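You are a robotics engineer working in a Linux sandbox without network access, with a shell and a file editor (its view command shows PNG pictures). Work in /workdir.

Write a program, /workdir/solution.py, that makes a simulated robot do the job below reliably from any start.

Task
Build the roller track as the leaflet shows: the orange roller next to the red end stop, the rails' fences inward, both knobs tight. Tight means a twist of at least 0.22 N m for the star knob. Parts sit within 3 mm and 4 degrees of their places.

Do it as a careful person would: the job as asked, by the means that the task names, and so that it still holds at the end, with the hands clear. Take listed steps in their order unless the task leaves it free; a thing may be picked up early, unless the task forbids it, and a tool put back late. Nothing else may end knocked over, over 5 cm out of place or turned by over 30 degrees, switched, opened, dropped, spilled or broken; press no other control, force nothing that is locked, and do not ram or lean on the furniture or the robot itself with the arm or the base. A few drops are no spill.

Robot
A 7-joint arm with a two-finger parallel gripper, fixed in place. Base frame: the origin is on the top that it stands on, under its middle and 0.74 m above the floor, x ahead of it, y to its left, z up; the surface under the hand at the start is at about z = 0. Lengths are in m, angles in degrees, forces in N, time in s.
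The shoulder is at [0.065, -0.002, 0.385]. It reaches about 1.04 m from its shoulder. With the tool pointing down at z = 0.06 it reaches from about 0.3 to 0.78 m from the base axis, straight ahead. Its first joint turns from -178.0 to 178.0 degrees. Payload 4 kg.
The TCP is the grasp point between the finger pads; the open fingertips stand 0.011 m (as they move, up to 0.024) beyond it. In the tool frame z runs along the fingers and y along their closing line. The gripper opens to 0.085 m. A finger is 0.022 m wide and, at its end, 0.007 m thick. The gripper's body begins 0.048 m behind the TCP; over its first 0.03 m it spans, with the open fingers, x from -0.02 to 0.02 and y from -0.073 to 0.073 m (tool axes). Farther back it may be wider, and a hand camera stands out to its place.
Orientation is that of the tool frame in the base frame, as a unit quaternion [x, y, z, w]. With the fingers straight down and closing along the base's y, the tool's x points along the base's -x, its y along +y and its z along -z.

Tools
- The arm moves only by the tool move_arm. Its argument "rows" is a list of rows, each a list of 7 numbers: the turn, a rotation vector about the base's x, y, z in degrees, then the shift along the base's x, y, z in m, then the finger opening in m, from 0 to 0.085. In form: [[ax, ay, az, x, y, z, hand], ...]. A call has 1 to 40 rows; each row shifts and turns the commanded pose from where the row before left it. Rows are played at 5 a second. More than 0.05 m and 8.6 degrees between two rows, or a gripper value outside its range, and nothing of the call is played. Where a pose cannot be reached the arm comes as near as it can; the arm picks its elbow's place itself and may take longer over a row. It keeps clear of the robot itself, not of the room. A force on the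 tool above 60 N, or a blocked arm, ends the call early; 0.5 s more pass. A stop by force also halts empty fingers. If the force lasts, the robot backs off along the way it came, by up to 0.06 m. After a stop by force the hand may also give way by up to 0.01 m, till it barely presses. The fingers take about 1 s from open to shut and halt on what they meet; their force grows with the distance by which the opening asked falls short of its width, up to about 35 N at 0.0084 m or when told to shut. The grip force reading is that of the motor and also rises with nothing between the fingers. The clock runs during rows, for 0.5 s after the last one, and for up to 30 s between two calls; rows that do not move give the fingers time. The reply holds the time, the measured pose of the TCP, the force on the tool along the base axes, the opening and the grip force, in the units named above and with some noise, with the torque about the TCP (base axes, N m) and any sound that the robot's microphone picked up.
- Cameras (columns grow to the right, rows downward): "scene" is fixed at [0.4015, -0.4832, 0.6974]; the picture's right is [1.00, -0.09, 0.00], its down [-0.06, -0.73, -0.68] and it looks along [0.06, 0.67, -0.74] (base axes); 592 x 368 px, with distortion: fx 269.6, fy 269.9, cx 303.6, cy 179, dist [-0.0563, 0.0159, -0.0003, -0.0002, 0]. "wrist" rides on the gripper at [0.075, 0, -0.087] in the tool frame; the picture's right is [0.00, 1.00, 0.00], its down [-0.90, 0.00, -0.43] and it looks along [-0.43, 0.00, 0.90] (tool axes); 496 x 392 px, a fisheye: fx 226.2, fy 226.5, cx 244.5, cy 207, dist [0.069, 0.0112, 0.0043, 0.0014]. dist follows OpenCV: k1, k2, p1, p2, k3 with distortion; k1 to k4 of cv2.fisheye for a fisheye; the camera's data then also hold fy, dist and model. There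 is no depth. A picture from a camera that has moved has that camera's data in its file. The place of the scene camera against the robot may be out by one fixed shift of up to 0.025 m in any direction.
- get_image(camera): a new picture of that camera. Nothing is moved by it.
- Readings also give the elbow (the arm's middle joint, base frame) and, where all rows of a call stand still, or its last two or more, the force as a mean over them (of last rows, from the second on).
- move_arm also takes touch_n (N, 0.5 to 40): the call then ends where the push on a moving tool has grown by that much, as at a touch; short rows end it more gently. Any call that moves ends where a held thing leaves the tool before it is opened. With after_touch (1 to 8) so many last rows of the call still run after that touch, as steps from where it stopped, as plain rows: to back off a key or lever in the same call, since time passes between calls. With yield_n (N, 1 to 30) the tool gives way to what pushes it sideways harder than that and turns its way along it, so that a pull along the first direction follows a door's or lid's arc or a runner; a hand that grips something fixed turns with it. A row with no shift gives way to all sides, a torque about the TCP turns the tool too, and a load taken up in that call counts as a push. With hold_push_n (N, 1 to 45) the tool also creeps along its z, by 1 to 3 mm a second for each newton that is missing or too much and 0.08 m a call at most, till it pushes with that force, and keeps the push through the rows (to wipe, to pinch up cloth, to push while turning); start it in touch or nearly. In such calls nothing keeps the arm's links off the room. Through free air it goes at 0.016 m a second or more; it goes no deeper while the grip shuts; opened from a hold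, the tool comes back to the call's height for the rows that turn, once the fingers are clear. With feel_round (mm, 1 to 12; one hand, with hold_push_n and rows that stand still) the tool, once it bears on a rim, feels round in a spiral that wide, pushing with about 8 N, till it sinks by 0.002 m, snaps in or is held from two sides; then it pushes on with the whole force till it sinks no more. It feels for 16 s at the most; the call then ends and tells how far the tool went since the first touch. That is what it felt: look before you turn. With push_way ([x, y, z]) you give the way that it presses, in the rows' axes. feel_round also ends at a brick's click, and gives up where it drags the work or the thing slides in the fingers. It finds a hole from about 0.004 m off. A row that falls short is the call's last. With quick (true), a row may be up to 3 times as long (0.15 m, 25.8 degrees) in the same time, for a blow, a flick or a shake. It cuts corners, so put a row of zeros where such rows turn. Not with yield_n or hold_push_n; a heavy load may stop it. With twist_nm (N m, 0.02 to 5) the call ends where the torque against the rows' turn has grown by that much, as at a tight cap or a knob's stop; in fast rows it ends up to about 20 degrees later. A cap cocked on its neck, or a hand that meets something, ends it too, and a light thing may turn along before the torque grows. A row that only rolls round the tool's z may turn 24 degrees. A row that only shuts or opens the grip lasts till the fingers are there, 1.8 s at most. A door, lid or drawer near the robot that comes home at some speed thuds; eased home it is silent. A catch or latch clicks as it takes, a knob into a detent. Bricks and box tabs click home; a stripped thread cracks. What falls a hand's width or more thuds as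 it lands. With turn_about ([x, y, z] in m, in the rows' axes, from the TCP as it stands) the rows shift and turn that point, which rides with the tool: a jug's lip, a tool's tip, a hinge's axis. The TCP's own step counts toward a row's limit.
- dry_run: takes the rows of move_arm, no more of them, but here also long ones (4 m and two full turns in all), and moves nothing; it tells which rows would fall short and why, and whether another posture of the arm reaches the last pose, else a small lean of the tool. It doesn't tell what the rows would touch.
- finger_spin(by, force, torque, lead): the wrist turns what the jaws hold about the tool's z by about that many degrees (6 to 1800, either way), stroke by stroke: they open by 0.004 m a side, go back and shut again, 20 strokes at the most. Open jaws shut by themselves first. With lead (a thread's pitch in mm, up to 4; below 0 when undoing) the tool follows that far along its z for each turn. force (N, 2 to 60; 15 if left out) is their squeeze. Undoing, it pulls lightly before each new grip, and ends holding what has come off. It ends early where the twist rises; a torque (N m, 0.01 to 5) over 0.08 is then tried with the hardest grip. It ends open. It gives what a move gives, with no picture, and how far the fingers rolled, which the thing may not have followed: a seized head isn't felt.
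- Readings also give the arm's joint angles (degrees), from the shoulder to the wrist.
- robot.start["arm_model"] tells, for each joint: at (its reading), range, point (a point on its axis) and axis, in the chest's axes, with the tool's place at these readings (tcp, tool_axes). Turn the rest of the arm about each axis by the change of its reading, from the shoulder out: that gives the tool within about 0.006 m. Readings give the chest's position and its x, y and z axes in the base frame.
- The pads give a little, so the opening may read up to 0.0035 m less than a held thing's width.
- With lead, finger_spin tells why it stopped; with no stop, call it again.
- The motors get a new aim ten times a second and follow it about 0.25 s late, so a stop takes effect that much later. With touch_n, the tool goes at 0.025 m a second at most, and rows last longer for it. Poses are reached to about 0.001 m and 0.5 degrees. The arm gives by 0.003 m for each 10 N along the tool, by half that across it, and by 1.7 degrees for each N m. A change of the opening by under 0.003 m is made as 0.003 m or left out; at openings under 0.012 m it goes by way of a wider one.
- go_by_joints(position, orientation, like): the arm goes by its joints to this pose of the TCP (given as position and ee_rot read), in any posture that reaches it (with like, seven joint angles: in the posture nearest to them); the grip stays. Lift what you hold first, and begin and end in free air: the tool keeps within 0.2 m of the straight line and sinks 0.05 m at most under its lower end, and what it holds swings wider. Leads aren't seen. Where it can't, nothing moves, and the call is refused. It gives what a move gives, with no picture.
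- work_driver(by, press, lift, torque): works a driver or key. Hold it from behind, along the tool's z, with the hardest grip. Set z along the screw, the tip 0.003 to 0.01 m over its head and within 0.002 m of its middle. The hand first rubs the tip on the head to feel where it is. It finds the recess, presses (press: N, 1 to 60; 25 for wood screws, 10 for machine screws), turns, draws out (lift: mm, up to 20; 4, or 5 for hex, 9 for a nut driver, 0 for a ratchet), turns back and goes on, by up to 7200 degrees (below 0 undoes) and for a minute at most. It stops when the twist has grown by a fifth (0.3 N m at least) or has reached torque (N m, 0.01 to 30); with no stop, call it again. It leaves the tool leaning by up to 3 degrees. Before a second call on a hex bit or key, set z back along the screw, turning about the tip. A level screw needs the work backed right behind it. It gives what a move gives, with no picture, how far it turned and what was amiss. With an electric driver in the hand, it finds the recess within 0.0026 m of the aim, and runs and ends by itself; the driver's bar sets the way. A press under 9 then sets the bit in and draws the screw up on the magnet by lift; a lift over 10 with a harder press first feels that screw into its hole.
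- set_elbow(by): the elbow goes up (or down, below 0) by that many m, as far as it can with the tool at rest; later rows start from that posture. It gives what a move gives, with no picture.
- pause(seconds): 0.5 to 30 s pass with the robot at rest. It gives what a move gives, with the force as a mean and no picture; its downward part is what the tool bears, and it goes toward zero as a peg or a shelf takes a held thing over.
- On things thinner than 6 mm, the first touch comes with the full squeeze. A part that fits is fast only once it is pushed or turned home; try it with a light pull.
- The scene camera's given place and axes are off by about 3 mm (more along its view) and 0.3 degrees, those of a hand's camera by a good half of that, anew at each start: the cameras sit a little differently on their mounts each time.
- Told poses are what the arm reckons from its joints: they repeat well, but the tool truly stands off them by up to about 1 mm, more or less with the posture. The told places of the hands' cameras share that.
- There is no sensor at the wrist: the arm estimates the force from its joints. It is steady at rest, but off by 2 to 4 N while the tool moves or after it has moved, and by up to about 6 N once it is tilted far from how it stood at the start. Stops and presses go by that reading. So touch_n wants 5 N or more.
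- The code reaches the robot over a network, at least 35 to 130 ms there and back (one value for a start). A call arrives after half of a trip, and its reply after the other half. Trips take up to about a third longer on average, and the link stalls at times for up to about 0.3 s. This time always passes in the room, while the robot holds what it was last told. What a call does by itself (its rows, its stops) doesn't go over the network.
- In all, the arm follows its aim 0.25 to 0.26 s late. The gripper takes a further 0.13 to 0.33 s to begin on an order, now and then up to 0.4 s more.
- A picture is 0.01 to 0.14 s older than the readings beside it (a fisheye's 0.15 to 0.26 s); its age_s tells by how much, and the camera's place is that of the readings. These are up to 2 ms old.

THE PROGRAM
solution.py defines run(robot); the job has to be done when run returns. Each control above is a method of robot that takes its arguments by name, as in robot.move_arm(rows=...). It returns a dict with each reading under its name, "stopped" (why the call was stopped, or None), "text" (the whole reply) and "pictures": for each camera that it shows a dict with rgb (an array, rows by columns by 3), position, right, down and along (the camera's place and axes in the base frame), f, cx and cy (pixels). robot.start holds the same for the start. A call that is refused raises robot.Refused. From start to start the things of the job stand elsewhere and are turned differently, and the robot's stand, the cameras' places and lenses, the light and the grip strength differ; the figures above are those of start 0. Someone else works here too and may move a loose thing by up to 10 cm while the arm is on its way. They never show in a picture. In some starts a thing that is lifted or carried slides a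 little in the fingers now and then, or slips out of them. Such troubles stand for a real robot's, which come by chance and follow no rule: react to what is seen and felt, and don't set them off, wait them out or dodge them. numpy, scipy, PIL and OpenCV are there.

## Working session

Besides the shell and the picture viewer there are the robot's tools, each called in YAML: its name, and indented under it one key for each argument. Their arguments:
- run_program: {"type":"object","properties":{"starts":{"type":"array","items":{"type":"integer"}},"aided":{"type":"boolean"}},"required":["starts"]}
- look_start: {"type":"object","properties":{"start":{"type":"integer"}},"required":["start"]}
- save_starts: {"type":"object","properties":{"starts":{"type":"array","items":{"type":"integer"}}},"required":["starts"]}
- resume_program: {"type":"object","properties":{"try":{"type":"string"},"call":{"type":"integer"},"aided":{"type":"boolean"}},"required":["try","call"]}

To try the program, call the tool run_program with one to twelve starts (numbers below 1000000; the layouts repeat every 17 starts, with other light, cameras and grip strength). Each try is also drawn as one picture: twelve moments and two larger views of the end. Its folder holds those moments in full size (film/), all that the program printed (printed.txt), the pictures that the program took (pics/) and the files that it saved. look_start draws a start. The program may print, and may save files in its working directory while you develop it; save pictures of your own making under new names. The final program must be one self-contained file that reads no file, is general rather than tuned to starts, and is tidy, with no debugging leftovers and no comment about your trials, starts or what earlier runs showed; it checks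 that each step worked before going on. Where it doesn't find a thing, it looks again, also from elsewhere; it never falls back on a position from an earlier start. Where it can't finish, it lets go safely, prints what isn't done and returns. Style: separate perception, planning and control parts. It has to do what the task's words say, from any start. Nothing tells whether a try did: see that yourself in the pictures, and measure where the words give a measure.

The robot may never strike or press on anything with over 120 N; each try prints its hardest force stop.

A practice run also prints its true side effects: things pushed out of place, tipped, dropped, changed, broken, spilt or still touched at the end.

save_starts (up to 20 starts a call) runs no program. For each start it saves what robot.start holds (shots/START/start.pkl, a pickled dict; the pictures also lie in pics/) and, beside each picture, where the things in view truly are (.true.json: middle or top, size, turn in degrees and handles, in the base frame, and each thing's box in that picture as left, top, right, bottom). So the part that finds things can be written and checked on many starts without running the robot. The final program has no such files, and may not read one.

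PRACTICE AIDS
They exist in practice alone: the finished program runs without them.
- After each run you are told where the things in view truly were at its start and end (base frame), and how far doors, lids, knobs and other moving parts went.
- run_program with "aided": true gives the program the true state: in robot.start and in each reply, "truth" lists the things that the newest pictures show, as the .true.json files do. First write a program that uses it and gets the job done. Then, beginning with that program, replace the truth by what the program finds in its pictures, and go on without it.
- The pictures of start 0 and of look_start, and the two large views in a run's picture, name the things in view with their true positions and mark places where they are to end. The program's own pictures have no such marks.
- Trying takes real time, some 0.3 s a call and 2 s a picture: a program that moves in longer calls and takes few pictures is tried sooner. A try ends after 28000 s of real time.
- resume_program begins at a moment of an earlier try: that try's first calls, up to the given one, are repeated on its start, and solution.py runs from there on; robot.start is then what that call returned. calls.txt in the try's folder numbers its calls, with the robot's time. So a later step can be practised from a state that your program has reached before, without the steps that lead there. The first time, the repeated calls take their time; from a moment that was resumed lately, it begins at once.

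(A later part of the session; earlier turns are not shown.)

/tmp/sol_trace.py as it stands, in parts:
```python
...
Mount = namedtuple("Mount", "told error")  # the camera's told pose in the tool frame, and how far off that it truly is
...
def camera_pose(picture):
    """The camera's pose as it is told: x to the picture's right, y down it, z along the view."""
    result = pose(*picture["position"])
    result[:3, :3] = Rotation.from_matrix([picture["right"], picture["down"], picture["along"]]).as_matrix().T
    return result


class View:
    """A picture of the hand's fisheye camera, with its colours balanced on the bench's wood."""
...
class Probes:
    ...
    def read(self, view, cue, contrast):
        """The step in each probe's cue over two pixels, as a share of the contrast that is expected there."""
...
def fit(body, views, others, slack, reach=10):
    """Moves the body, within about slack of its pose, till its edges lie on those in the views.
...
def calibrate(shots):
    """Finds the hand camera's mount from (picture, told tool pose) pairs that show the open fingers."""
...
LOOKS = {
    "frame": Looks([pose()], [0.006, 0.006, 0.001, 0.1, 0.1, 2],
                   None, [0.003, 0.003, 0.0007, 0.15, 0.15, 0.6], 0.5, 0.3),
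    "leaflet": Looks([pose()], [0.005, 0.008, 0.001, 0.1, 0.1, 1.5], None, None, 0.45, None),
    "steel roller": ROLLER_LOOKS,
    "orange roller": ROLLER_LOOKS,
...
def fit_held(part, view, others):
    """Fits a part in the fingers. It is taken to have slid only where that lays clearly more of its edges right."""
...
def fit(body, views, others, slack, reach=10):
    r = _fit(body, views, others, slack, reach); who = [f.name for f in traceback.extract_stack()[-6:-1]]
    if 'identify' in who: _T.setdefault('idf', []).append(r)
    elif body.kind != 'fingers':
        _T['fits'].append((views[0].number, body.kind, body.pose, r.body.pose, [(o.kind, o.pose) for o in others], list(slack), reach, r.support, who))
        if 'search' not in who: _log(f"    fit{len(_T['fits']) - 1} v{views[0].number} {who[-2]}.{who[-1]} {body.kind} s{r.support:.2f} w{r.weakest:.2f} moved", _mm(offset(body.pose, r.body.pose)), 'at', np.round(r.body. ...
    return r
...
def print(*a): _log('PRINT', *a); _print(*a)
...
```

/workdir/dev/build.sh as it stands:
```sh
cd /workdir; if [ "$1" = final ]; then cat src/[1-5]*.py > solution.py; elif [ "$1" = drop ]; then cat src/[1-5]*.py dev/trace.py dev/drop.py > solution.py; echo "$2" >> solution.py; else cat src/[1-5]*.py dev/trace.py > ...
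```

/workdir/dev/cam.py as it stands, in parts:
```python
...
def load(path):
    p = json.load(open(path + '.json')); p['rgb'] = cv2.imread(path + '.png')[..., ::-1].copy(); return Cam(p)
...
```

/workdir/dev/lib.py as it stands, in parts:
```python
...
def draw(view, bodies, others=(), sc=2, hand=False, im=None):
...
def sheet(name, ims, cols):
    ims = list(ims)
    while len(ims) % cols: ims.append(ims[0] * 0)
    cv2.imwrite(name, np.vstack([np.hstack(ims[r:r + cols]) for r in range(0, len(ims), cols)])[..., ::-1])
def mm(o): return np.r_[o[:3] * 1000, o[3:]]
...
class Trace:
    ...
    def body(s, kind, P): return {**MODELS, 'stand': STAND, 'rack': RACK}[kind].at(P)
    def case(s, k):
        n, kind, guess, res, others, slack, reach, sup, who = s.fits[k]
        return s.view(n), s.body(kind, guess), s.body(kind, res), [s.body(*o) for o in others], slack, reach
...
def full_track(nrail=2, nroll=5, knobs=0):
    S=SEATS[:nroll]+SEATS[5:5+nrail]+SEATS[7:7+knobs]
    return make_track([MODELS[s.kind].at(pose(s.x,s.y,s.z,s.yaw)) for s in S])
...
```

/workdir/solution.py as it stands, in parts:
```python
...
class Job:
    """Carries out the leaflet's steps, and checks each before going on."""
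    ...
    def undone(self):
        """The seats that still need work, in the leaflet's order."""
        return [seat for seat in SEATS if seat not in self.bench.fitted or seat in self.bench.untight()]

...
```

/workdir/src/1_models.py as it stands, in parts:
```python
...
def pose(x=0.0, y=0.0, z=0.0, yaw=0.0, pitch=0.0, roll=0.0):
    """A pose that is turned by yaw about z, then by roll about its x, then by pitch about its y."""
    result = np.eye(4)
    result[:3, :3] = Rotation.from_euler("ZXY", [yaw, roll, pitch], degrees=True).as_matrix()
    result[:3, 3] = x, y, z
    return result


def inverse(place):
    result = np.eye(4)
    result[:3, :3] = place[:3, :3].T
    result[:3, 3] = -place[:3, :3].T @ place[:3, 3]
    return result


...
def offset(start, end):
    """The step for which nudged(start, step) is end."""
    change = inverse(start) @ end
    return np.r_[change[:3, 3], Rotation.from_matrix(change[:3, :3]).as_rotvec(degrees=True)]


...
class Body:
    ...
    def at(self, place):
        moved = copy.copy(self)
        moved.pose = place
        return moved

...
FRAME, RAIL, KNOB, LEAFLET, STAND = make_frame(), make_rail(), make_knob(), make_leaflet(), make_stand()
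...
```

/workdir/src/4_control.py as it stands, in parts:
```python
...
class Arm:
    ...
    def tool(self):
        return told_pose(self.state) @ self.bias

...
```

run_program:
  starts: [228,230,231,232,233,234,235,236,237,238,239,240]

```text
start 228: the program ran to its end; ended at 586 s after 355 calls; force stops 0; side effects: none; picture: runs/041_start228/film.png
truly, at the start (base frame, m): steel roller middle [0.33, 0.537, 0.019], turned -90.0 degrees; steel roller middle [0.33, 0.313, 0.019], turned -90.0 degrees; steel roller middle [0.33, 0.425, 0.019], turned -90.0 degrees; steel roller middle [0.33, 0.369, 0.019], turned -90.0 degrees; brake roller middle [0.33, 0.481, 0.019], turned -90.0 degrees; guide rail middle [0.322, -0.114, 0.013], turned 7.0 degrees; guide rail middle [0.377, -0.223, 0.013], turned 17.0 degrees; star knob middle [0.189, -0.304, 0.02], turned -11.0 degrees; star knob middle [0.315, -0.33, 0.02], turned -94.0 degrees; leaflet middle [0.62, 0.179, 0.133], turned -79.0 degrees; track frame middle [0.33, 0.1, 0.039], turned -90.0 degrees
truly, at the end (base frame, m): steel roller middle [0.331, 0.109, 0.038], turned -90.0 degrees; steel roller middle [0.331, 0.219, 0.038], turned -90.0 degrees; steel roller middle [0.33, 0.052, 0.038], turned -90.0 degrees; steel roller middle [0.33, 0.163, 0.038], turned -90.0 degrees; brake roller middle [0.331, -0.004, 0.038], turned -90.0 degrees; guide rail middle [0.429, 0.1, 0.059], turned -90.0 degrees; guide rail middle [0.231, 0.1, 0.059], turned 90.0 degrees; star knob middle [0.433, 0.1, 0.068], turned 73.0 degrees; star knob middle [0.227, 0.1, 0.068], turned -31.0 degrees; track frame middle [0.33, 0.1, 0.039], turned -90.0 degrees; leaflet middle [0.62,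 0.179, 0.133], turned -79.0 degrees
The roller track is built.

start 230: the program ran to its end; ended at 605 s after 361 calls; force stops 0; side effects: none; picture: runs/041_start230/film.png
truly, at the start (base frame, m): steel roller middle [0.33, 0.587, 0.019], turned -90.0 degrees; steel roller middle [0.33, 0.363, 0.019], turned -90.0 degrees; steel roller middle [0.33, 0.475, 0.019], turned -90.0 degrees; steel roller middle [0.33, 0.419, 0.019], turned -90.0 degrees; brake roller middle [0.33, 0.531, 0.019], turned -90.0 degrees; guide rail middle [0.299, -0.07, 0.013], turned 10.0 degrees; guide rail middle [0.393, -0.187, 0.013], turned -14.0 degrees; star knob middle [0.153, -0.342, 0.02], turned 101.0 degrees; star knob middle [0.36, -0.35, 0.02], turned 175.0 degrees; leaflet middle [0.649, 0.141, 0.133], turned -82.0 degrees; track frame middle [0.33, 0.15, 0.039], turned -90.0 degrees
truly, at the end (base frame, m): steel roller middle [0.33, 0.103, 0.038], turned -90.0 degrees; steel roller middle [0.33, 0.269, 0.038], turned -90.0 degrees; steel roller middle [0.33, 0.159, 0.038], turned -90.0 degrees; steel roller middle [0.331, 0.213, 0.038], turned -90.0 degrees; brake roller middle [0.331, 0.046, 0.038], turned -90.0 degrees; guide rail middle [0.231, 0.15, 0.059], turned 90.0 degrees; guide rail middle [0.429, 0.151, 0.059], turned -90.0 degrees; star knob middle [0.433, 0.15, 0.068], turned -170.0 degrees; star knob middle [0.227, 0.15, 0.068], turned -88.0 degrees; track frame middle [0.33, 0.15, 0.039], turned -90.0 degrees; leaflet middle [0.649, 0.141, 0.133], turned -82.0 degrees
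The roller track is built.

start 231: the program ran to its end; ended at 537 s after 322 calls; force stops 0; side effects: none; picture: runs/041_start231/film.png
truly, at the start (base frame, m): steel roller middle [0.33, 0.637, 0.019], turned -90.0 degrees; steel roller middle [0.33, 0.413, 0.019], turned -90.0 degrees; steel roller middle [0.33, 0.525, 0.019], turned -90.0 degrees; steel roller middle [0.33, 0.469, 0.019], turned -90.0 degrees; brake roller middle [0.33, 0.581, 0.019], turned -90.0 degrees; guide rail middle [0.276, -0.036, 0.013], turned -1.0 degrees; guide rail middle [0.349, -0.099, 0.013], turned -2.0 degrees; star knob middle [0.282, -0.17, 0.02], turned -129.0 degrees; star knob middle [0.525, -0.213, 0.02], turned -48.0 degrees; leaflet middle [0.628, 0.257, 0.133], turned -96.0 degrees; track frame middle [0.33, 0.2, 0.039], turned -90.0 degrees
truly, at the end (base frame, m): steel roller middle [0.33, 0.207, 0.038], turned -90.0 degrees; steel roller middle [0.33, 0.321, 0.038], turned -90.0 degrees; steel roller middle [0.331, 0.152, 0.038], turned -90.0 degrees; steel roller middle [0.331, 0.265, 0.038], turned -90.0 degrees; brake roller middle [0.33, 0.097, 0.038], turned -90.0 degrees; guide rail middle [0.429, 0.201, 0.059], turned -90.0 degrees; guide rail middle [0.231, 0.201, 0.059], turned 90.0 degrees; star knob middle [0.227, 0.2, 0.068], turned -72.0 degrees; star knob middle [0.433, 0.2, 0.068], turned 25.0 degrees; track frame middle [0.33, 0.2, 0.039], turned -90.0 degrees; leaflet middle [0.628, 0.257, 0.133], turned -96.0 degrees
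The roller track is built.

start 232: the program ran to its end; ended at 582 s after 360 calls; force stops 0; side effects: none; picture: runs/041_start232/film.png
truly, at the start (base frame, m): steel roller middle [0.33, 0.537, 0.019], turned -90.0 degrees; steel roller middle [0.33, 0.313, 0.019], turned -90.0 degrees; steel roller middle [0.33, 0.425, 0.019], turned -90.0 degrees; steel roller middle [0.33, 0.369, 0.019], turned -90.0 degrees; brake roller middle [0.33, 0.481, 0.019], turned -90.0 degrees; guide rail middle [0.304, -0.129, 0.013], turned -179.0 degrees; guide rail middle [0.415, -0.206, 0.013], turned -6.0 degrees; star knob middle [0.203, -0.228, 0.02], turned 177.0 degrees; star knob middle [0.306, -0.354, 0.02], turned 79.0 degrees; leaflet middle [0.634, 0.097, 0.133], turned -94.0 degrees; track frame middle [0.33, 0.1, 0.039], turned -90.0 degrees
truly, at the end (base frame, m): steel roller middle [0.331, 0.053, 0.038], turned -90.0 degrees; steel roller middle [0.331, 0.221, 0.038], turned -90.0 degrees; steel roller middle [0.33, 0.107, 0.038], turned -90.0 degrees; steel roller middle [0.33, 0.165, 0.038], turned -90.0 degrees; brake roller middle [0.331, -0.003, 0.038], turned -90.0 degrees; guide rail middle [0.429, 0.1, 0.059], turned -90.0 degrees; guide rail middle [0.231, 0.1, 0.059], turned 90.0 degrees; star knob middle [0.433, 0.1, 0.068], turned -119.0 degrees; star knob middle [0.227, 0.1, 0.068], turned 133.0 degrees; track frame middle [0.33, 0.1, 0.039], turned -90.0 degrees; leaflet middle [0.634, 0.097, 0.133], turned -94.0 degrees
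The roller track is built.

start 233: the program ran to its end; ended at 602 s after 356 calls; force stops 0; side effects: none; picture: runs/041_start233/film.png
truly, at the start (base frame, m): steel roller middle [0.28, 0.587, 0.019], turned -90.0 degrees; steel roller middle [0.28, 0.363, 0.019], turned -90.0 degrees; steel roller middle [0.28, 0.475, 0.019], turned -90.0 degrees; steel roller middle [0.28, 0.419, 0.019], turned -90.0 degrees; brake roller middle [0.28, 0.531, 0.019], turned -90.0 degrees; guide rail middle [0.23, -0.099, 0.013], turned 1.0 degrees; guide rail middle [0.27, -0.165, 0.013], turned 3.0 degrees; star knob middle [0.229, -0.311, 0.02], turned 85.0 degrees; star knob middle [0.434, -0.236, 0.02], turned 19.0 degrees; leaflet middle [0.566, 0.209, 0.133], turned -73.0 degrees; track frame middle [0.28, 0.15, 0.039], turned -90.0 degrees
truly, at the end (base frame, m): steel roller middle [0.281, 0.157, 0.038], turned -90.0 degrees; steel roller middle [0.281, 0.271, 0.038], turned -90.0 degrees; steel roller middle [0.28, 0.103, 0.038], turned -90.0 degrees; steel roller middle [0.28, 0.213, 0.038], turned -90.0 degrees; brake roller middle [0.28, 0.046, 0.038], turned -90.0 degrees; guide rail middle [0.181, 0.151, 0.059], turned 90.0 degrees; guide rail middle [0.379, 0.15, 0.059], turned -90.0 degrees; star knob middle [0.177, 0.15, 0.068], turned 170.0 degrees; star knob middle [0.383, 0.15, 0.068], turned 85.0 degrees; track frame middle [0.28, 0.15, 0.039], turned -90.0 degrees; leaflet middle [0.566, 0.209, 0.133], turned -73.0 degrees
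The roller track is built.

start 234: the program ran to its end; ended at 548 s after 323 calls; force stops 0; side effects: none; picture: runs/041_start234/film.png
truly, at the start (base frame, m): steel roller middle [0.33, 0.637, 0.019], turned -90.0 degrees; steel roller middle [0.33, 0.413, 0.019], turned -90.0 degrees; steel roller middle [0.33, 0.525, 0.019], turned -90.0 degrees; steel roller middle [0.33, 0.469, 0.019], turned -90.0 degrees; brake roller middle [0.33, 0.581, 0.019], turned -90.0 degrees; guide rail middle [0.293, 0.003, 0.013], turned -3.0 degrees; guide rail middle [0.26, -0.117, 0.013], turned -13.0 degrees; star knob middle [0.249, -0.235, 0.02], turned 174.0 degrees; star knob middle [0.312, -0.22, 0.02], turned 110.0 degrees; track frame middle [0.33, 0.2, 0.039], turned -90.0 degrees
truly, at the end (base frame, m): steel roller middle [0.331, 0.209, 0.038], turned -90.0 degrees; steel roller middle [0.33, 0.319, 0.038], turned -90.0 degrees; steel roller middle [0.331, 0.151, 0.038], turned -90.0 degrees; steel roller middle [0.331, 0.265, 0.038], turned -90.0 degrees; brake roller middle [0.331, 0.097, 0.038], turned -90.0 degrees; guide rail middle [0.429, 0.2, 0.059], turned -90.0 degrees; guide rail middle [0.231, 0.201, 0.059], turned 90.0 degrees; star knob middle [0.433, 0.2, 0.068], turned -99.0 degrees; star knob middle [0.227, 0.2, 0.068], turned 163.0 degrees; leaflet middle [0.581, 0.273, 0.133], turned -95.0 degrees; track frame middle [0.33, 0.2, 0.039], turned -90.0 degrees
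The roller track is built.

start 235: the program ran to its end; ended at 533 s after 324 calls; force stops 0; side effects: none; picture: runs/041_start235/film.png
truly, at the start (base frame, m): steel roller middle [0.33, 0.737, 0.019], turned -90.0 degrees; steel roller middle [0.33, 0.513, 0.019], turned -90.0 degrees; steel roller middle [0.33, 0.625, 0.019], turned -90.0 degrees; steel roller middle [0.33, 0.569, 0.019], turned -90.0 degrees; brake roller middle [0.33, 0.681, 0.019], turned -90.0 degrees; guide rail middle [0.29, 0.108, 0.013], turned 2.0 degrees; guide rail middle [0.424, -0.028, 0.013], turned -27.0 degrees; star knob middle [0.288, -0.17, 0.02], turned -59.0 degrees; star knob middle [0.423, -0.155, 0.02], turned -138.0 degrees; leaflet middle [0.635, 0.377, 0.133], turned -85.0 degrees; track frame middle [0.33, 0.3, 0.039], turned -90.0 degrees
truly, at the end (base frame, m): steel roller middle [0.33, 0.308, 0.038], turned -90.0 degrees; steel roller middle [0.33, 0.42, 0.038], turned -90.0 degrees; steel roller middle [0.331, 0.251, 0.038], turned -90.0 degrees; steel roller middle [0.331, 0.363, 0.038], turned -90.0 degrees; brake roller middle [0.331, 0.196, 0.038], turned -90.0 degrees; guide rail middle [0.231, 0.3, 0.059], turned 90.0 degrees; guide rail middle [0.429, 0.3, 0.059], turned -90.0 degrees; star knob middle [0.227, 0.3, 0.068], turned 56.0 degrees; star knob middle [0.433, 0.3, 0.068], turned -86.0 degrees; track frame middle [0.33, 0.3, 0.039], turned -90.0 degrees; leaflet middle [0.635, 0.377, 0.133], turned -85.0 degrees
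The roller track is built.

start 236: the program ran to its end; ended at 740 s after 413 calls; force stops 0; side effects: none; picture: runs/041_start236/film.png
truly, at the start (base frame, m): steel roller middle [0.613, 0.146, 0.019], turned -135.0 degrees; steel roller middle [0.455, -0.012, 0.019], turned -135.0 degrees; steel roller middle [0.534, 0.067, 0.019], turned -135.0 degrees; steel roller middle [0.494, 0.028, 0.019], turned -135.0 degrees; brake roller middle [0.573, 0.107, 0.019], turned -135.0 degrees; guide rail middle [0.13, -0.305, 0.013], turned -43.0 degrees; guide rail middle [0.03, -0.32, 0.013], turned -55.0 degrees; star knob middle [-0.104, -0.353, 0.02], turned 168.0 degrees; star knob middle [0.095, -0.617, 0.02], turned -118.0 degrees; track frame middle [0.304, -0.163, 0.039], turned -135.0 degrees
truly, at the end (base frame, m): steel roller middle [0.309, -0.157, 0.038], turned -135.0 degrees; steel roller middle [0.389, -0.079, 0.038], turned -135.0 degrees; steel roller middle [0.271, -0.196, 0.038], turned -135.0 degrees; steel roller middle [0.351, -0.118, 0.038], turned -135.0 degrees; brake roller middle [0.232, -0.236, 0.038], turned -135.0 degrees; guide rail middle [0.234, -0.093, 0.059], turned 45.0 degrees; guide rail middle [0.374, -0.232, 0.059], turned -135.0 degrees; star knob middle [0.377, -0.235, 0.068], turned -112.0 degrees; star knob middle [0.231, -0.09, 0.068], turned -104.0 degrees; track frame middle [0.304, -0.162, 0.039], turned -135.0 degrees; leaflet middle [0.453, -0.462, 0.133], turned -134.0 degrees
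Setback: the right rail does not go into its seat
The roller track is built.

start 237: the program ran to its end; ended at 587 s after 359 calls; force stops 0; side effects: none; picture: runs/041_start237/film.png
truly, at the start (base frame, m): steel roller middle [0.33, 0.587, 0.019], turned -90.0 degrees; steel roller middle [0.33, 0.363, 0.019], turned -90.0 degrees; steel roller middle [0.33, 0.475, 0.019], turned -90.0 degrees; steel roller middle [0.33, 0.419, 0.019], turned -90.0 degrees; brake roller middle [0.33, 0.531, 0.019], turned -90.0 degrees; guide rail middle [0.275, -0.077, 0.013], turned -175.0 degrees; guide rail middle [0.32, -0.148, 0.013], turned -3.0 degrees; star knob middle [0.231, -0.304, 0.02], turned 112.0 degrees; star knob middle [0.436, -0.244, 0.02], turned 29.0 degrees; leaflet middle [0.626, 0.1, 0.133], turned -96.0 degrees; track frame middle [0.33, 0.15, 0.039], turned -90.0 degrees
truly, at the end (base frame, m): steel roller middle [0.33, 0.101, 0.038], turned -90.0 degrees; steel roller middle [0.33, 0.269, 0.038], turned -90.0 degrees; steel roller middle [0.331, 0.159, 0.038], turned -90.0 degrees; steel roller middle [0.331, 0.215, 0.038], turned -90.0 degrees; brake roller middle [0.33, 0.047, 0.038], turned -90.0 degrees; guide rail middle [0.429, 0.15, 0.059], turned -90.0 degrees; guide rail middle [0.231, 0.15, 0.059], turned 90.0 degrees; star knob middle [0.227, 0.15, 0.068], turned -149.0 degrees; star knob middle [0.433, 0.15, 0.068], turned 71.0 degrees; track frame middle [0.33, 0.15, 0.039], turned -90.0 degrees; leaflet middle [0.626, 0.1, 0.133], turned -96.0 degrees
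The roller track is built.

start 238: the program ran to its end; ended at 548 s after 323 calls; force stops 0; side effects: none; picture: runs/041_start238/film.png
truly, at the start (base frame, m): steel roller middle [0.33, 0.637, 0.019], turned -90.0 degrees; steel roller middle [0.33, 0.413, 0.019], turned -90.0 degrees; steel roller middle [0.33, 0.525, 0.019], turned -90.0 degrees; steel roller middle [0.33, 0.469, 0.019], turned -90.0 degrees; brake roller middle [0.33, 0.581, 0.019], turned -90.0 degrees; guide rail middle [0.282, -0.014, 0.013], turned -3.0 degrees; guide rail middle [0.39, -0.123, 0.013], turned 0.0 degrees; star knob middle [0.414, -0.284, 0.02], turned 42.0 degrees; star knob middle [0.331, -0.224, 0.02], turned -117.0 degrees
truly, at the end (base frame, m): steel roller middle [0.331, 0.207, 0.038], turned -90.0 degrees; steel roller middle [0.331, 0.321, 0.038], turned -90.0 degrees; steel roller middle [0.331, 0.151, 0.038], turned -90.0 degrees; steel roller middle [0.33, 0.263, 0.038], turned -90.0 degrees; brake roller middle [0.331, 0.096, 0.038], turned -90.0 degrees; guide rail middle [0.429, 0.2, 0.059], turned -90.0 degrees; guide rail middle [0.232, 0.2, 0.059], turned 90.0 degrees; star knob middle [0.227, 0.2, 0.068], turned 99.0 degrees; star knob middle [0.433, 0.2, 0.068], turned -43.0 degrees; track frame middle [0.33, 0.2, 0.039], turned -90.0 degrees; leaflet middle [0.636, 0.245, 0.133], turned -86.0 degrees
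The roller track is built.

start 239: the program ran to its end; ended at 585 s after 359 calls; force stops 0; side effects: none; picture: runs/041_start239/film.png
truly, at the start (base frame, m): steel roller middle [0.28, 0.587, 0.019], turned -90.0 degrees; steel roller middle [0.28, 0.363, 0.019], turned -90.0 degrees; steel roller middle [0.28, 0.475, 0.019], turned -90.0 degrees; steel roller middle [0.28, 0.419, 0.019], turned -90.0 degrees; brake roller middle [0.28, 0.531, 0.019], turned -90.0 degrees; guide rail middle [0.298, -0.07, 0.013], turned 2.0 degrees; guide rail middle [0.3, -0.156, 0.013], turned -1.0 degrees; star knob middle [0.26, -0.321, 0.02], turned 6.0 degrees; star knob middle [0.531, -0.177, 0.02], turned 26.0 degrees; leaflet middle [0.528, 0.236, 0.133], turned -88.0 degrees; track frame middle [0.28, 0.15, 0.039], turned -90.0 degrees
truly, at the end (base frame, m): steel roller middle [0.279, 0.157, 0.038], turned -90.0 degrees; steel roller middle [0.28, 0.269, 0.038], turned -90.0 degrees; steel roller middle [0.28, 0.103, 0.038], turned -90.0 degrees; steel roller middle [0.28, 0.214, 0.038], turned -90.0 degrees; brake roller middle [0.281, 0.047, 0.038], turned -90.0 degrees; guide rail middle [0.378, 0.15, 0.059], turned -90.0 degrees; guide rail middle [0.181, 0.151, 0.059], turned 90.0 degrees; star knob middle [0.383, 0.15, 0.068], turned 74.0 degrees; star knob middle [0.177, 0.15, 0.068], turned 97.0 degrees; leaflet middle [0.528, 0.236, 0.133], turned -88.0 degrees; track frame middle [0.28, 0.15, 0.039], turned -90.0 degrees
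The roller track is built.

start 240: the program ran to its end; ended at 531 s after 322 calls; force stops 0; side effects: none; picture: runs/041_start240/film.png
truly, at the start (base frame, m): steel roller middle [0.28, 0.687, 0.019], turned -90.0 degrees; steel roller middle [0.28, 0.463, 0.019], turned -90.0 degrees; steel roller middle [0.28, 0.575, 0.019], turned -90.0 degrees; steel roller middle [0.28, 0.519, 0.019], turned -90.0 degrees; brake roller middle [0.28, 0.631, 0.019], turned -90.0 degrees; guide rail middle [0.372, 0.046, 0.013], turned -3.0 degrees; guide rail middle [0.298, -0.024, 0.013], turned 1.0 degrees; star knob middle [0.274, -0.17, 0.02], turned -96.0 degrees; star knob middle [0.468, -0.126, 0.02], turned -19.0 degrees; leaflet middle [0.582, 0.389, 0.133], turned -80.0 degrees; track frame middle [0.28, 0.25, 0.039], turned -90.0 degrees
truly, at the end (base frame, m): steel roller middle [0.279, 0.259, 0.038], turned -90.0 degrees; steel roller middle [0.281, 0.369, 0.038], turned -90.0 degrees; steel roller middle [0.281, 0.201, 0.038], turned -90.0 degrees; steel roller middle [0.28, 0.314, 0.038], turned -90.0 degrees; brake roller middle [0.28, 0.147, 0.038], turned -90.0 degrees; guide rail middle [0.181, 0.251, 0.059], turned 90.0 degrees; guide rail middle [0.378, 0.25, 0.059], turned -90.0 degrees; star knob middle [0.383, 0.25, 0.068], turned -21.0 degrees; star knob middle [0.177, 0.25, 0.068], turned 65.0 degrees; track frame middle [0.28, 0.25, 0.039], turned -90.0 degrees; leaflet middle [0.582, 0.389, 0.133], turned -80.0 degrees
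The roller track is built.
```

View /workdir/runs/041_start236/film.png

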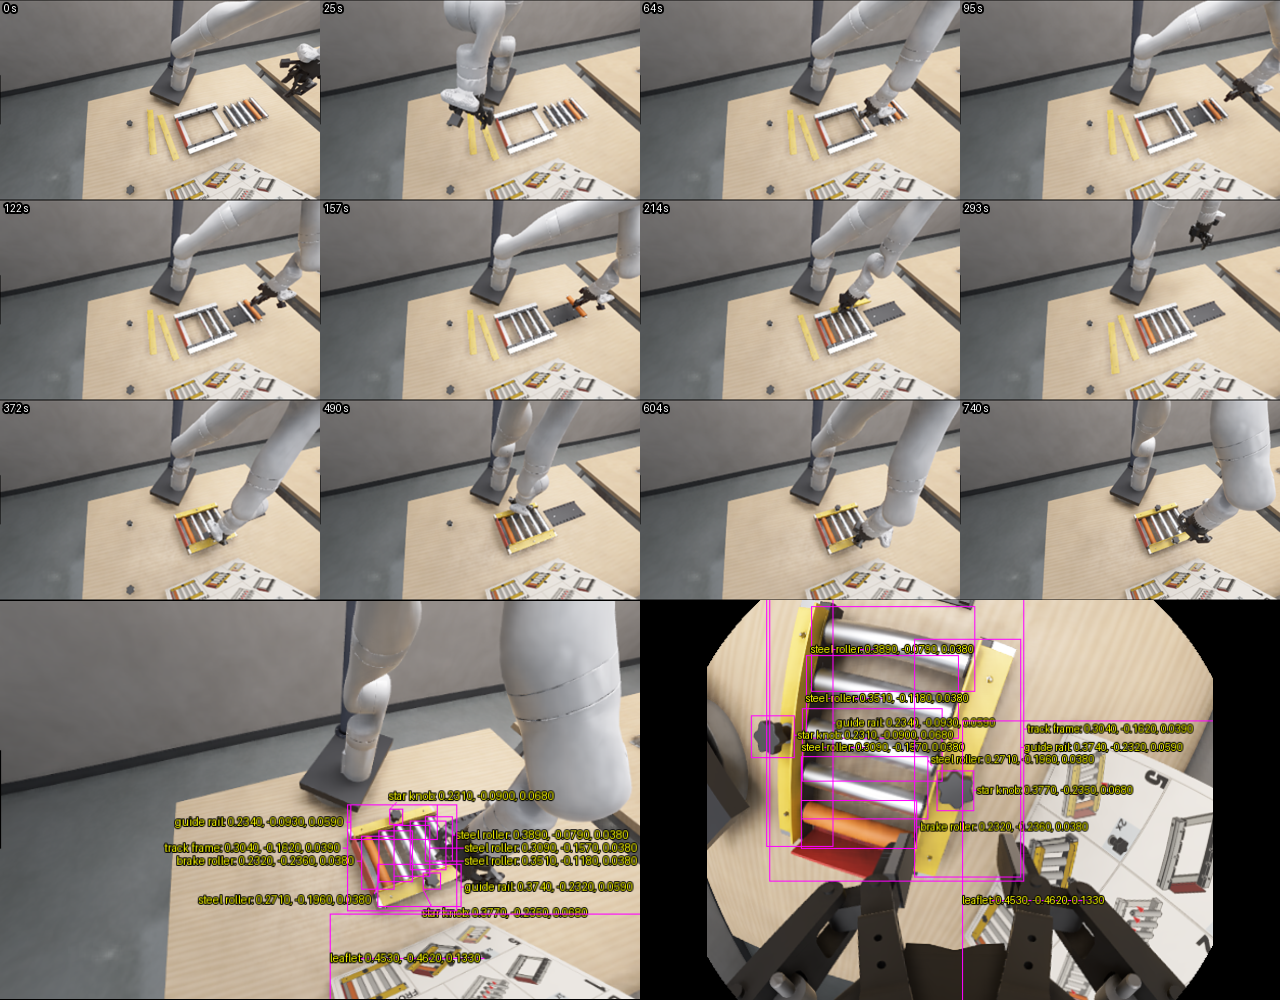

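```bash
cd /workdir; ls runs/041_start236 runs/041_start236/film; ls runs/041_start236/pics | wc -l; sed -n 115,200p runs/041_start236/calls.txt | cut -c1-100 | tr '\n' ';'
```

```text
runs/041_start236:
calls.txt
film
film.png
pics
printed.txt
solution.py

runs/041_start236/film:
00_0s.png
01_25s.png
02_64s.png
03_95s.png
04_122s.png
05_157s.png
06_214s.png
07_293s.png
08_372s.png
09_490s.png
10_604s.png
11_740s.png
102
115 180.5 s pause;116 180.7 s get_image;117 182.8 s move_arm;118 184.3 s move_arm;119 185.5 s move_arm;120 190.7 s move_arm;121 191.8 s pause;122 191.9 s get_image;123 194.6 s move_arm;124 195.4 s move_arm;125 196.6 s move_arm;126 213.6 s move_arm;127 214.4 s move_arm;128 216.1 s move_arm;129 217.2 s pause;130 217.4 s get_image;131 219.6 s move_arm;132 220.5 s move_arm;133 221.5 s move_arm;134 238.8 s move_arm;135 239.6 s move_arm;136 241.3 s move_arm;137 242.4 s pause;138 242.5 s get_image;139 244.2 s move_arm;140 245.1 s move_arm;141 246.2 s move_arm;142 263.4 s move_arm;143 264.3 s move_arm;144 269.8 s move_arm;145 272.7 s move_arm;146 273.8 s move_arm;147 274.8 s move_arm;148 277.9 s move_arm;149 279.0 s pause;150 279.1 s get_image;151 282.4 s move_arm;152 283.5 s pause;153 283.7 s get_image;154 286.8 s move_arm;155 287.9 s pause;156 288.0 s get_image;157 291.3 s move_arm;158 292.4 s pause;159 292.6 s get_image;160 296.0 s move_arm;161 297.2 s pause;162 297.3 s get_image;163 316.8 s move_arm;164 318.8 s move_arm;165 319.9 s pause;166 320.1 s get_image;167 321.4 s move_arm;168 322.6 s pause;169 322.7 s get_image;170 324.9 s move_arm;171 326.3 s move_arm;172 327.6 s move_arm;173 331.9 s move_arm;174 333.1 s pause;175 333.2 s get_image;176 334.9 s move_arm;177 335.9 s move_arm;178 337.1 s move_arm;179 341.2 s move_arm;180 342.4 s move_arm;181 343.5 s move_arm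;182 344.9 s move_arm;183 346.1 s pause;184 346.2 s get_image;185 352.7 s move_arm;186 353.8 s pause;187 353.9 s get_image;188 355.1 s move_arm;189 356.2 s pause;190 356.4 s get_image;191 358.6 s move_arm;192 360.0 s move_arm;193 361.2 s move_arm;194 366.6 s move_arm;195 367.7 s pause;196 367.9 s get_image;197 369.9 s move_arm;198 370.8 s move_arm;199 372.3 s move_arm;200 373.6 s move_arm;
```

```bash
cd /workdir; sh dev/build.sh; cat >> solution.py <<'E'
_adv = Job.advance
def _a2(self):
    if self.undone()[0].kind == 'knob': self.TRIES = 0; return
    _adv(self)
Job.advance = _a2
E
sed -n 80,140p dev/lib.py
```

```text
2063 solution.py
    def pic(s, k, sc=2, body=None):
        v, g, r, o, _, _ = s.case(k); im = draw(v, [body or r], o, sc)
        cv2.putText(im, f'fit{k} {s.fits[k][1]} {s.fits[k][7]:.2f}', (5, 22), 0, .7, (255, 255, 255), 2); return im
def oldframepic(t,k,sc=2):
    v,g,r,o,_,_=t.case(k); rails=[pose(0,s*STUD_LINE,BEAM_TOP,90-90*s) for s in (-1,1)]
    return t.pic(k,sc,joined(FRAME,RAIL,rails).at(r.pose))
def full_track(nrail=2, nroll=5, knobs=0):
    S=SEATS[:nroll]+SEATS[5:5+nrail]+SEATS[7:7+knobs]
    return make_track([MODELS[s.kind].at(pose(s.x,s.y,s.z,s.yaw)) for s in S])
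def picviews(run, after=8):
    """groups of survey views of a run, from its pics folder"""
    groups=[[]]
    for k,f in enumerate(sorted(glob.glob(f'/workdir/runs/{run}/pics/*_wrist.png'))):
        j=json.load(open(f[:-3]+'json'))
        if j['position'][2]>.38 and k>0: j['rgb']=cv2.imread(f)[...,::-1].copy(); groups[-1].append(j)
        elif groups[-1]: groups.append([])
    m=calibrate([(p,camera_pose(p)@inverse(M0)) for p in groups[0][:5]]); out=[]
    for g in groups:
        V=[View(p,WIDE_OPEN,m) for p in g]
        for v,p in zip(V,g): v.rgb=p['rgb']
        if V: out.append(V)
    return out
def bench_with(n):
    b=Bench()
    for s in SEATS[:n]: b.fitted[s]=pose(s.x,s.y,s.z,s.yaw)
    return b
def hunt_case(t, k):
    kind, point, vs, others, P, s = t.d['hunts'][k]; return MODELS[kind], point, [t.view(i) for i in vs], [t.body(*o) for o in others], MODELS[kind].at(P)
def crop(v, body, others, w=60, sc=3):
    uv=v.project(transform(body.pose,body.bounds.place[:3,3])[None])[0][0]; x,y=np.clip(uv.astype(int)-w,0,v.size-2*w)
    return draw(v,[body],others,sc)[y*sc:(y+2*w)*sc,x*sc:(x+2*w)*sc]
def desc(b): return '%s tilt %.0f z %s x %s' % ((transform(b.pose, b.bounds.place[:3, 3]) * 1000).round(), tilt(b.pose), b.pose[:3, 2].round(2), b.pose[:3, 0].round(2))
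```

run_program:
  starts: [236]
  aided: true

```text
start 236: the program ran to its end; ended at 238 s after 151 calls; force stops 0; side effects: none; picture: runs/042_start236/film.png
truly, at the start (base frame, m): steel roller middle [0.613, 0.146, 0.019], turned -135.0 degrees; steel roller middle [0.455, -0.012, 0.019], turned -135.0 degrees; steel roller middle [0.534, 0.067, 0.019], turned -135.0 degrees; steel roller middle [0.494, 0.028, 0.019], turned -135.0 degrees; brake roller middle [0.573, 0.107, 0.019], turned -135.0 degrees; guide rail middle [0.13, -0.305, 0.013], turned -43.0 degrees; guide rail middle [0.03, -0.32, 0.013], turned -55.0 degrees; star knob middle [-0.104, -0.353, 0.02], turned 168.0 degrees; star knob middle [0.095, -0.617, 0.02], turned -118.0 degrees; track frame middle [0.304, -0.163, 0.039], turned -135.0 degrees
truly, at the end (base frame, m): steel roller middle [0.27, -0.197, 0.038], turned -135.0 degrees; steel roller middle [0.389, -0.078, 0.038], turned -135.0 degrees; steel roller middle [0.31, -0.157, 0.038], turned -135.0 degrees; steel roller middle [0.349, -0.118, 0.038], turned -135.0 degrees; brake roller middle [0.23, -0.235, 0.038], turned -135.0 degrees; guide rail middle [0.374, -0.232, 0.059], turned -135.0 degrees; guide rail middle [0.235, -0.093, 0.059], turned 45.0 degrees; star knob middle [-0.104, -0.353, 0.02], turned 168.0 degrees; star knob middle [0.095, -0.617, 0.02], turned -118.0 degrees; track frame middle [0.304, -0.163, 0.039], turned -135.0 degrees; leaflet middle [0.453, -0.462, 0.133], turned -134.0 degrees
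Not done: right knob not fitted, left knob not fitted
```

```bash
cd /workdir; grep -n "rail" runs/042_start236/trace.txt | grep -v stock | cut -c1-230 | head -24; python3 - <<'E'
import json,glob
for f in sorted(glob.glob('/workdir/runs/041_start236/pics/*_wrist.json'))[28:50]:
    j=json.load(open(f)); print(f[-16:], [round(x,4) for x in j['position']], [round(x,2) for x in j['along']])
E
```

```text
140:    fit80 v30 ranked.settle rail s0.92 w0.84 moved [-1.07 -0.3  -0.08  0.02 -0.05 -0.12] at [  33.8 -317.9   -0.1] -55.0
143:    fit81 v31 ranked.settle rail s0.91 w0.84 moved [ 0.07 -0.03 -0.2   0.02 -0.06  0.12] at [  33.8 -318.    -0.3] -54.9
149:    fit82 v32 aim.fit_held rail s0.92 w0.77 moved [-0.04  0.12  0.06 -0.02 -0.12 -0.05] at [ 263.6 -123.7   95.2] 44.9
150:    fit83 v32 aim.fit_held rail s0.92 w0.77 moved [-0.07  0.11  0.01 -0.1  -0.29 -0.07] at [ 263.6 -123.8   95.2] 44.9
152:#123 196.9 put.lay_rail.follow 3  [0.251, -0.1015, 0.113] y45.0 p15.2 r-0.1 F [-1.4, -2.0, -1.0] T [0.08, -0.25, 0.03] g 0.0028 34.1 J [-16, 36, -8, 142, 60, 20, -5] miss [ 0.6  0.7 -0.7 -0.  -0.2  0. ]
153:#124 197.8 put.lay_rail.follow 1  [0.2502, -0.103, 0.1032] y45.4 p15.2 r0.1 F [-2.2, -0.6, -1.3] T [-0.07, -0.34, 0.04] g 0.0028 33.5 J [-14, 38, -4, 143, 64, 17, -9] miss [-0.2 -0.8  0.5  0.1 -0.1  0.4]
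154:#125 199.6 put.lay_rail.feel_to 1 ['touch_n'] [0.2505, -0.1015, 0.0825] y44.9 p15.1 r0.2 F [1.0, 0.0, -0.8] T [-0.02, 0.1, 0.02] g 0.0028 34.4 J [-8, 42, 2, 143, 74, 11, -19] stopped in row 1: touch miss [ 0.1  0.7  1.8  0.2 -
160:    fit86 v33 check_seated.inspect rail s0.87 w0.67 moved [-0.12 -0.49 -0.22  0.17 -0.66 -0.01] at [232.3 -90.5  45.9] 45.0
163:    fit87 v34 ranked.settle rail s0.88 w0.80 moved [-0.81 -0.4  -0.04  0.04 -0.03 -0.1 ] at [ 132.8 -302.8   -0. ] -43.4
166:    fit88 v35 ranked.settle rail s0.90 w0.73 moved [-0.08  0.01 -0.27  0.04 -0.03 -0.01] at [ 132.8 -302.7   -0.3] -43.4
172:    fit89 v36 aim.fit_held rail s0.90 w0.92 moved [-0.05  0.03  0.16  0.   -0.02 -0.03] at [ 344.6 -203.5   95.3] -134.9
173:    fit90 v36 aim.fit_held rail s0.89 w0.90 moved [-0.06 -0.01  0.32 -0.05  0.02 -0.02] at [ 344.6 -203.5   95.4] -134.9
175:#143 228.4 put.lay_rail.follow 3  [0.3615, -0.2201, 0.1115] y-135.0 p0.3 r-0.0 F [-1.9, 0.0, 2.3] T [-0.12, -0.19, 0.12] g 0.0028 33.9 J [-31, 38, 6, 121, -12, 21, -86] miss [ 0.3  0.1 -0.1  0.1 -0.2  0.1]
176:#144 229.3 put.lay_rail.follow 1  [0.3602, -0.2211, 0.1009] y-135.5 p-0.1 r-0.0 F [-0.5, -0.6, -0.5] T [0.0, 0.0, 0.13] g 0.0028 34.3 J [-31, 40, 6, 121, -12, 19, -86] miss [-1.  -0.9  0.3 -0.2  0.1 -0.4]
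177:#145 230.8 put.lay_rail.feel_to 1 ['touch_n'] [0.3619, -0.2201, 0.0799] y-135.0 p0.1 r-0.2 F [0.6, 0.0, 2.4] T [0.06, -0.35, 0.17] g 0.0028 34.2 J [-32, 43, 5, 121, -13, 16, -85] miss [0.7 0.1 1.3 0.1 0.1 0.1]
183:    fit93 v37 check_seated.inspect rail s0.75 w0.71 moved [-0.03  0.26 -0.41  0.62 -0.24 -0.16] at [ 377.8 -235.1   45.7] -135.1
s/146_wrist.json [0.3495, -0.0667, 0.1965] [-0.45, -0.46, -0.76]
s/155_wrist.json [0.349, -0.0669, 0.197] [-0.46, -0.46, -0.76]
s/164_wrist.json [0.3598, -0.0565, 0.1985] [-0.45, -0.44, -0.78]
s/178_wrist.json [0.2071, -0.4055, 0.4231] [-0.06, 0.18, -0.98]
s/181_wrist.json [0.4325, -0.2154, 0.4243] [-0.16, 0.09, -0.98]
s/184_wrist.json [0.4838, 0.0737, 0.4238] [-0.18, -0.03, -0.98]
s/187_wrist.json [0.3369, 0.328, 0.4238] [-0.12, -0.13, -0.98]
s/191_wrist.json [0.0608, 0.4308, 0.4238] [-0.0, -0.18, -0.98]
s/196_wrist.json [0.21, -0.4051, 0.1985] [-0.47, 0.45, -0.76]
s/199_wrist.json [0.1964, -0.3936, 0.1351] [-0.47, 0.45, -0.76]
s/205_wrist.json [0.3514, -0.067, 0.1973] [-0.46, -0.46, -0.76]
s/215_wrist.json [0.3286, -0.0264, 0.2005] [-0.46, -0.45, -0.76]
s/219_wrist.json [0.1158, -0.4659, 0.2218] [-0.25, 0.35, -0.9]
s/222_wrist.json [0.1139, -0.4648, 0.1577] [-0.25, 0.35, -0.9]
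s/228_wrist.json [0.2771, -0.242, 0.2165] [0.3, 0.3, -0.9]
s/237_wrist.json [0.3073, -0.2729, 0.2212] [0.31, 0.3, -0.9]
s/240_wrist.json [0.1574, -0.716, 0.2184] [-0.32, 0.52, -0.8]
s/243_wrist.json [0.1495, -0.7042, 0.1548] [-0.32, 0.51, -0.8]
s/250_wrist.json [0.3277, -0.0872, 0.197] [-0.61, -0.02, -0.8]
s/370_wrist.json [-0.1507, -0.4123, 0.2349] [0.28, 0.33, -0.9]
s/373_wrist.json [-0.1532, -0.4102, 0.1713] [0.29, 0.32, -0.9]
s/379_wrist.json [0.4506, -0.2437, 0.2141] [-0.42, 0.05, -0.9]
```

```bash
cd /workdir; ls runs/041_start236/pics/*wrist.png | sed 's/.*\///; s/_wrist.png//' | tr '\n' ' '; cat > dev/p1.py <<'E'
exec(open('/workdir/dev/lib.py').read())
run='041_start236'
def pic(n):
    f=f'/workdir/runs/{run}/pics/{n:03d}_wrist.png'; j=json.load(open(f[:-3]+'json')); j['rgb']=cv2.imread(f)[...,::-1].copy(); return j
names=[int(f.split('/')[-1][:3]) for f in sorted(glob.glob(f'/workdir/runs/{run}/pics/*_wrist.png'))]
t=Trace('042_start236'); m=Mount(*t.d['views'][5][2]); print(m.error*1000)
m2=calibrate([(pic(n),camera_pose(pic(n))@inverse(m.told)) for n in names[1:6]]); print(m2.error*1000)
v0,g,r,o,sl,re=t.case(83); held=inverse(v0.tool)@r.pose; print(mm(offset(np.eye(4),held)))
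track=full_track(0,5); F=pose(0.304,-0.163,0,-135); ims=[]
for n in (146,155,164,205):
    p=pic(n); v=View(p,0.0028,m2); v.rgb=p['rgb']
    rail=RAIL.at(v.tool@held)
    a=fit_held(rail,v,[track.at(F)]); b=fit(rail,[v],[track.at(F)],LOOKS['rail'].slid,reach=16)
    f=fit(track.at(F),[v],[a.body],LOOKS['frame'].settled)
    print(n,'rail',round(a.support,2),round(a.weakest,2),mm(offset(rail.pose,a.body.pose)),'| slid',round(b.support,2),round(b.weakest,2),mm(offset(rail.pose,b.body.pose)),'| frame',round(f.support,2),round(f.weakest,2),mm(offset(F,f.body.pose)))
    ims.append(draw(v,[a.body,f.body],[],sc=2)[:, 100:900])
sheet('/workdir/m1.png',ims,2)
E
python3 dev/p1.py
```

```text
000 004 008 011 015 019 023 026 034 042 046 049 057 065 069 072 080 088 092 095 102 110 114 117 124 132 136 139 146 155 164 178 181 184 187 191 196 199 205 215 219 222 228 237 240 243 250 370 373 379 [ 0.43  0.33 -2.31]
[ 0.41  0.31 -2.31]
[  5.1  -21.11  36.49 178.28   0.13 -24.2 ]
146 rail 0.69 0.44 [-17.13  -0.17   1.25  -0.23   0.89   0.05] | slid 0.49 0.0 [-0.    0.11 -0.54 -0.09 -0.06 -0.1 ] | frame 0.92 0.4 [-0.12  0.08 -0.66  0.04  0.09 -0.  ]
155 rail 0.67 0.49 [-17.39  -0.16   2.14  -0.12   1.96   0.08] | slid 0.45 0.0 [ 0.    0.14  0.46 -0.08 -0.32 -0.12] | frame 0.93 0.41 [-0.21  0.07 -0.79  0.05  0.05 -0.06]
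164 rail 0.71 0.52 [-17.73   0.03   1.71  -0.13   3.29  -0.06] | slid 0.58 0.0 [-0.    0.15  0.13 -0.1   2.89 -0.17] | frame 0.9 0.37 [-0.34  0.17 -0.89  0.04  0.08 -0.02]
205 rail 0.84 0.79 [-0.02  0.01  0.13 -0.08  0.01 -0.02] | slid 0.85 0.79 [-0.   -0.03  0.3  -0.11  0.13  0.  ] | frame 0.92 0.38 [-0.2   0.33 -0.84  0.01  0.08 -0.  ]
```

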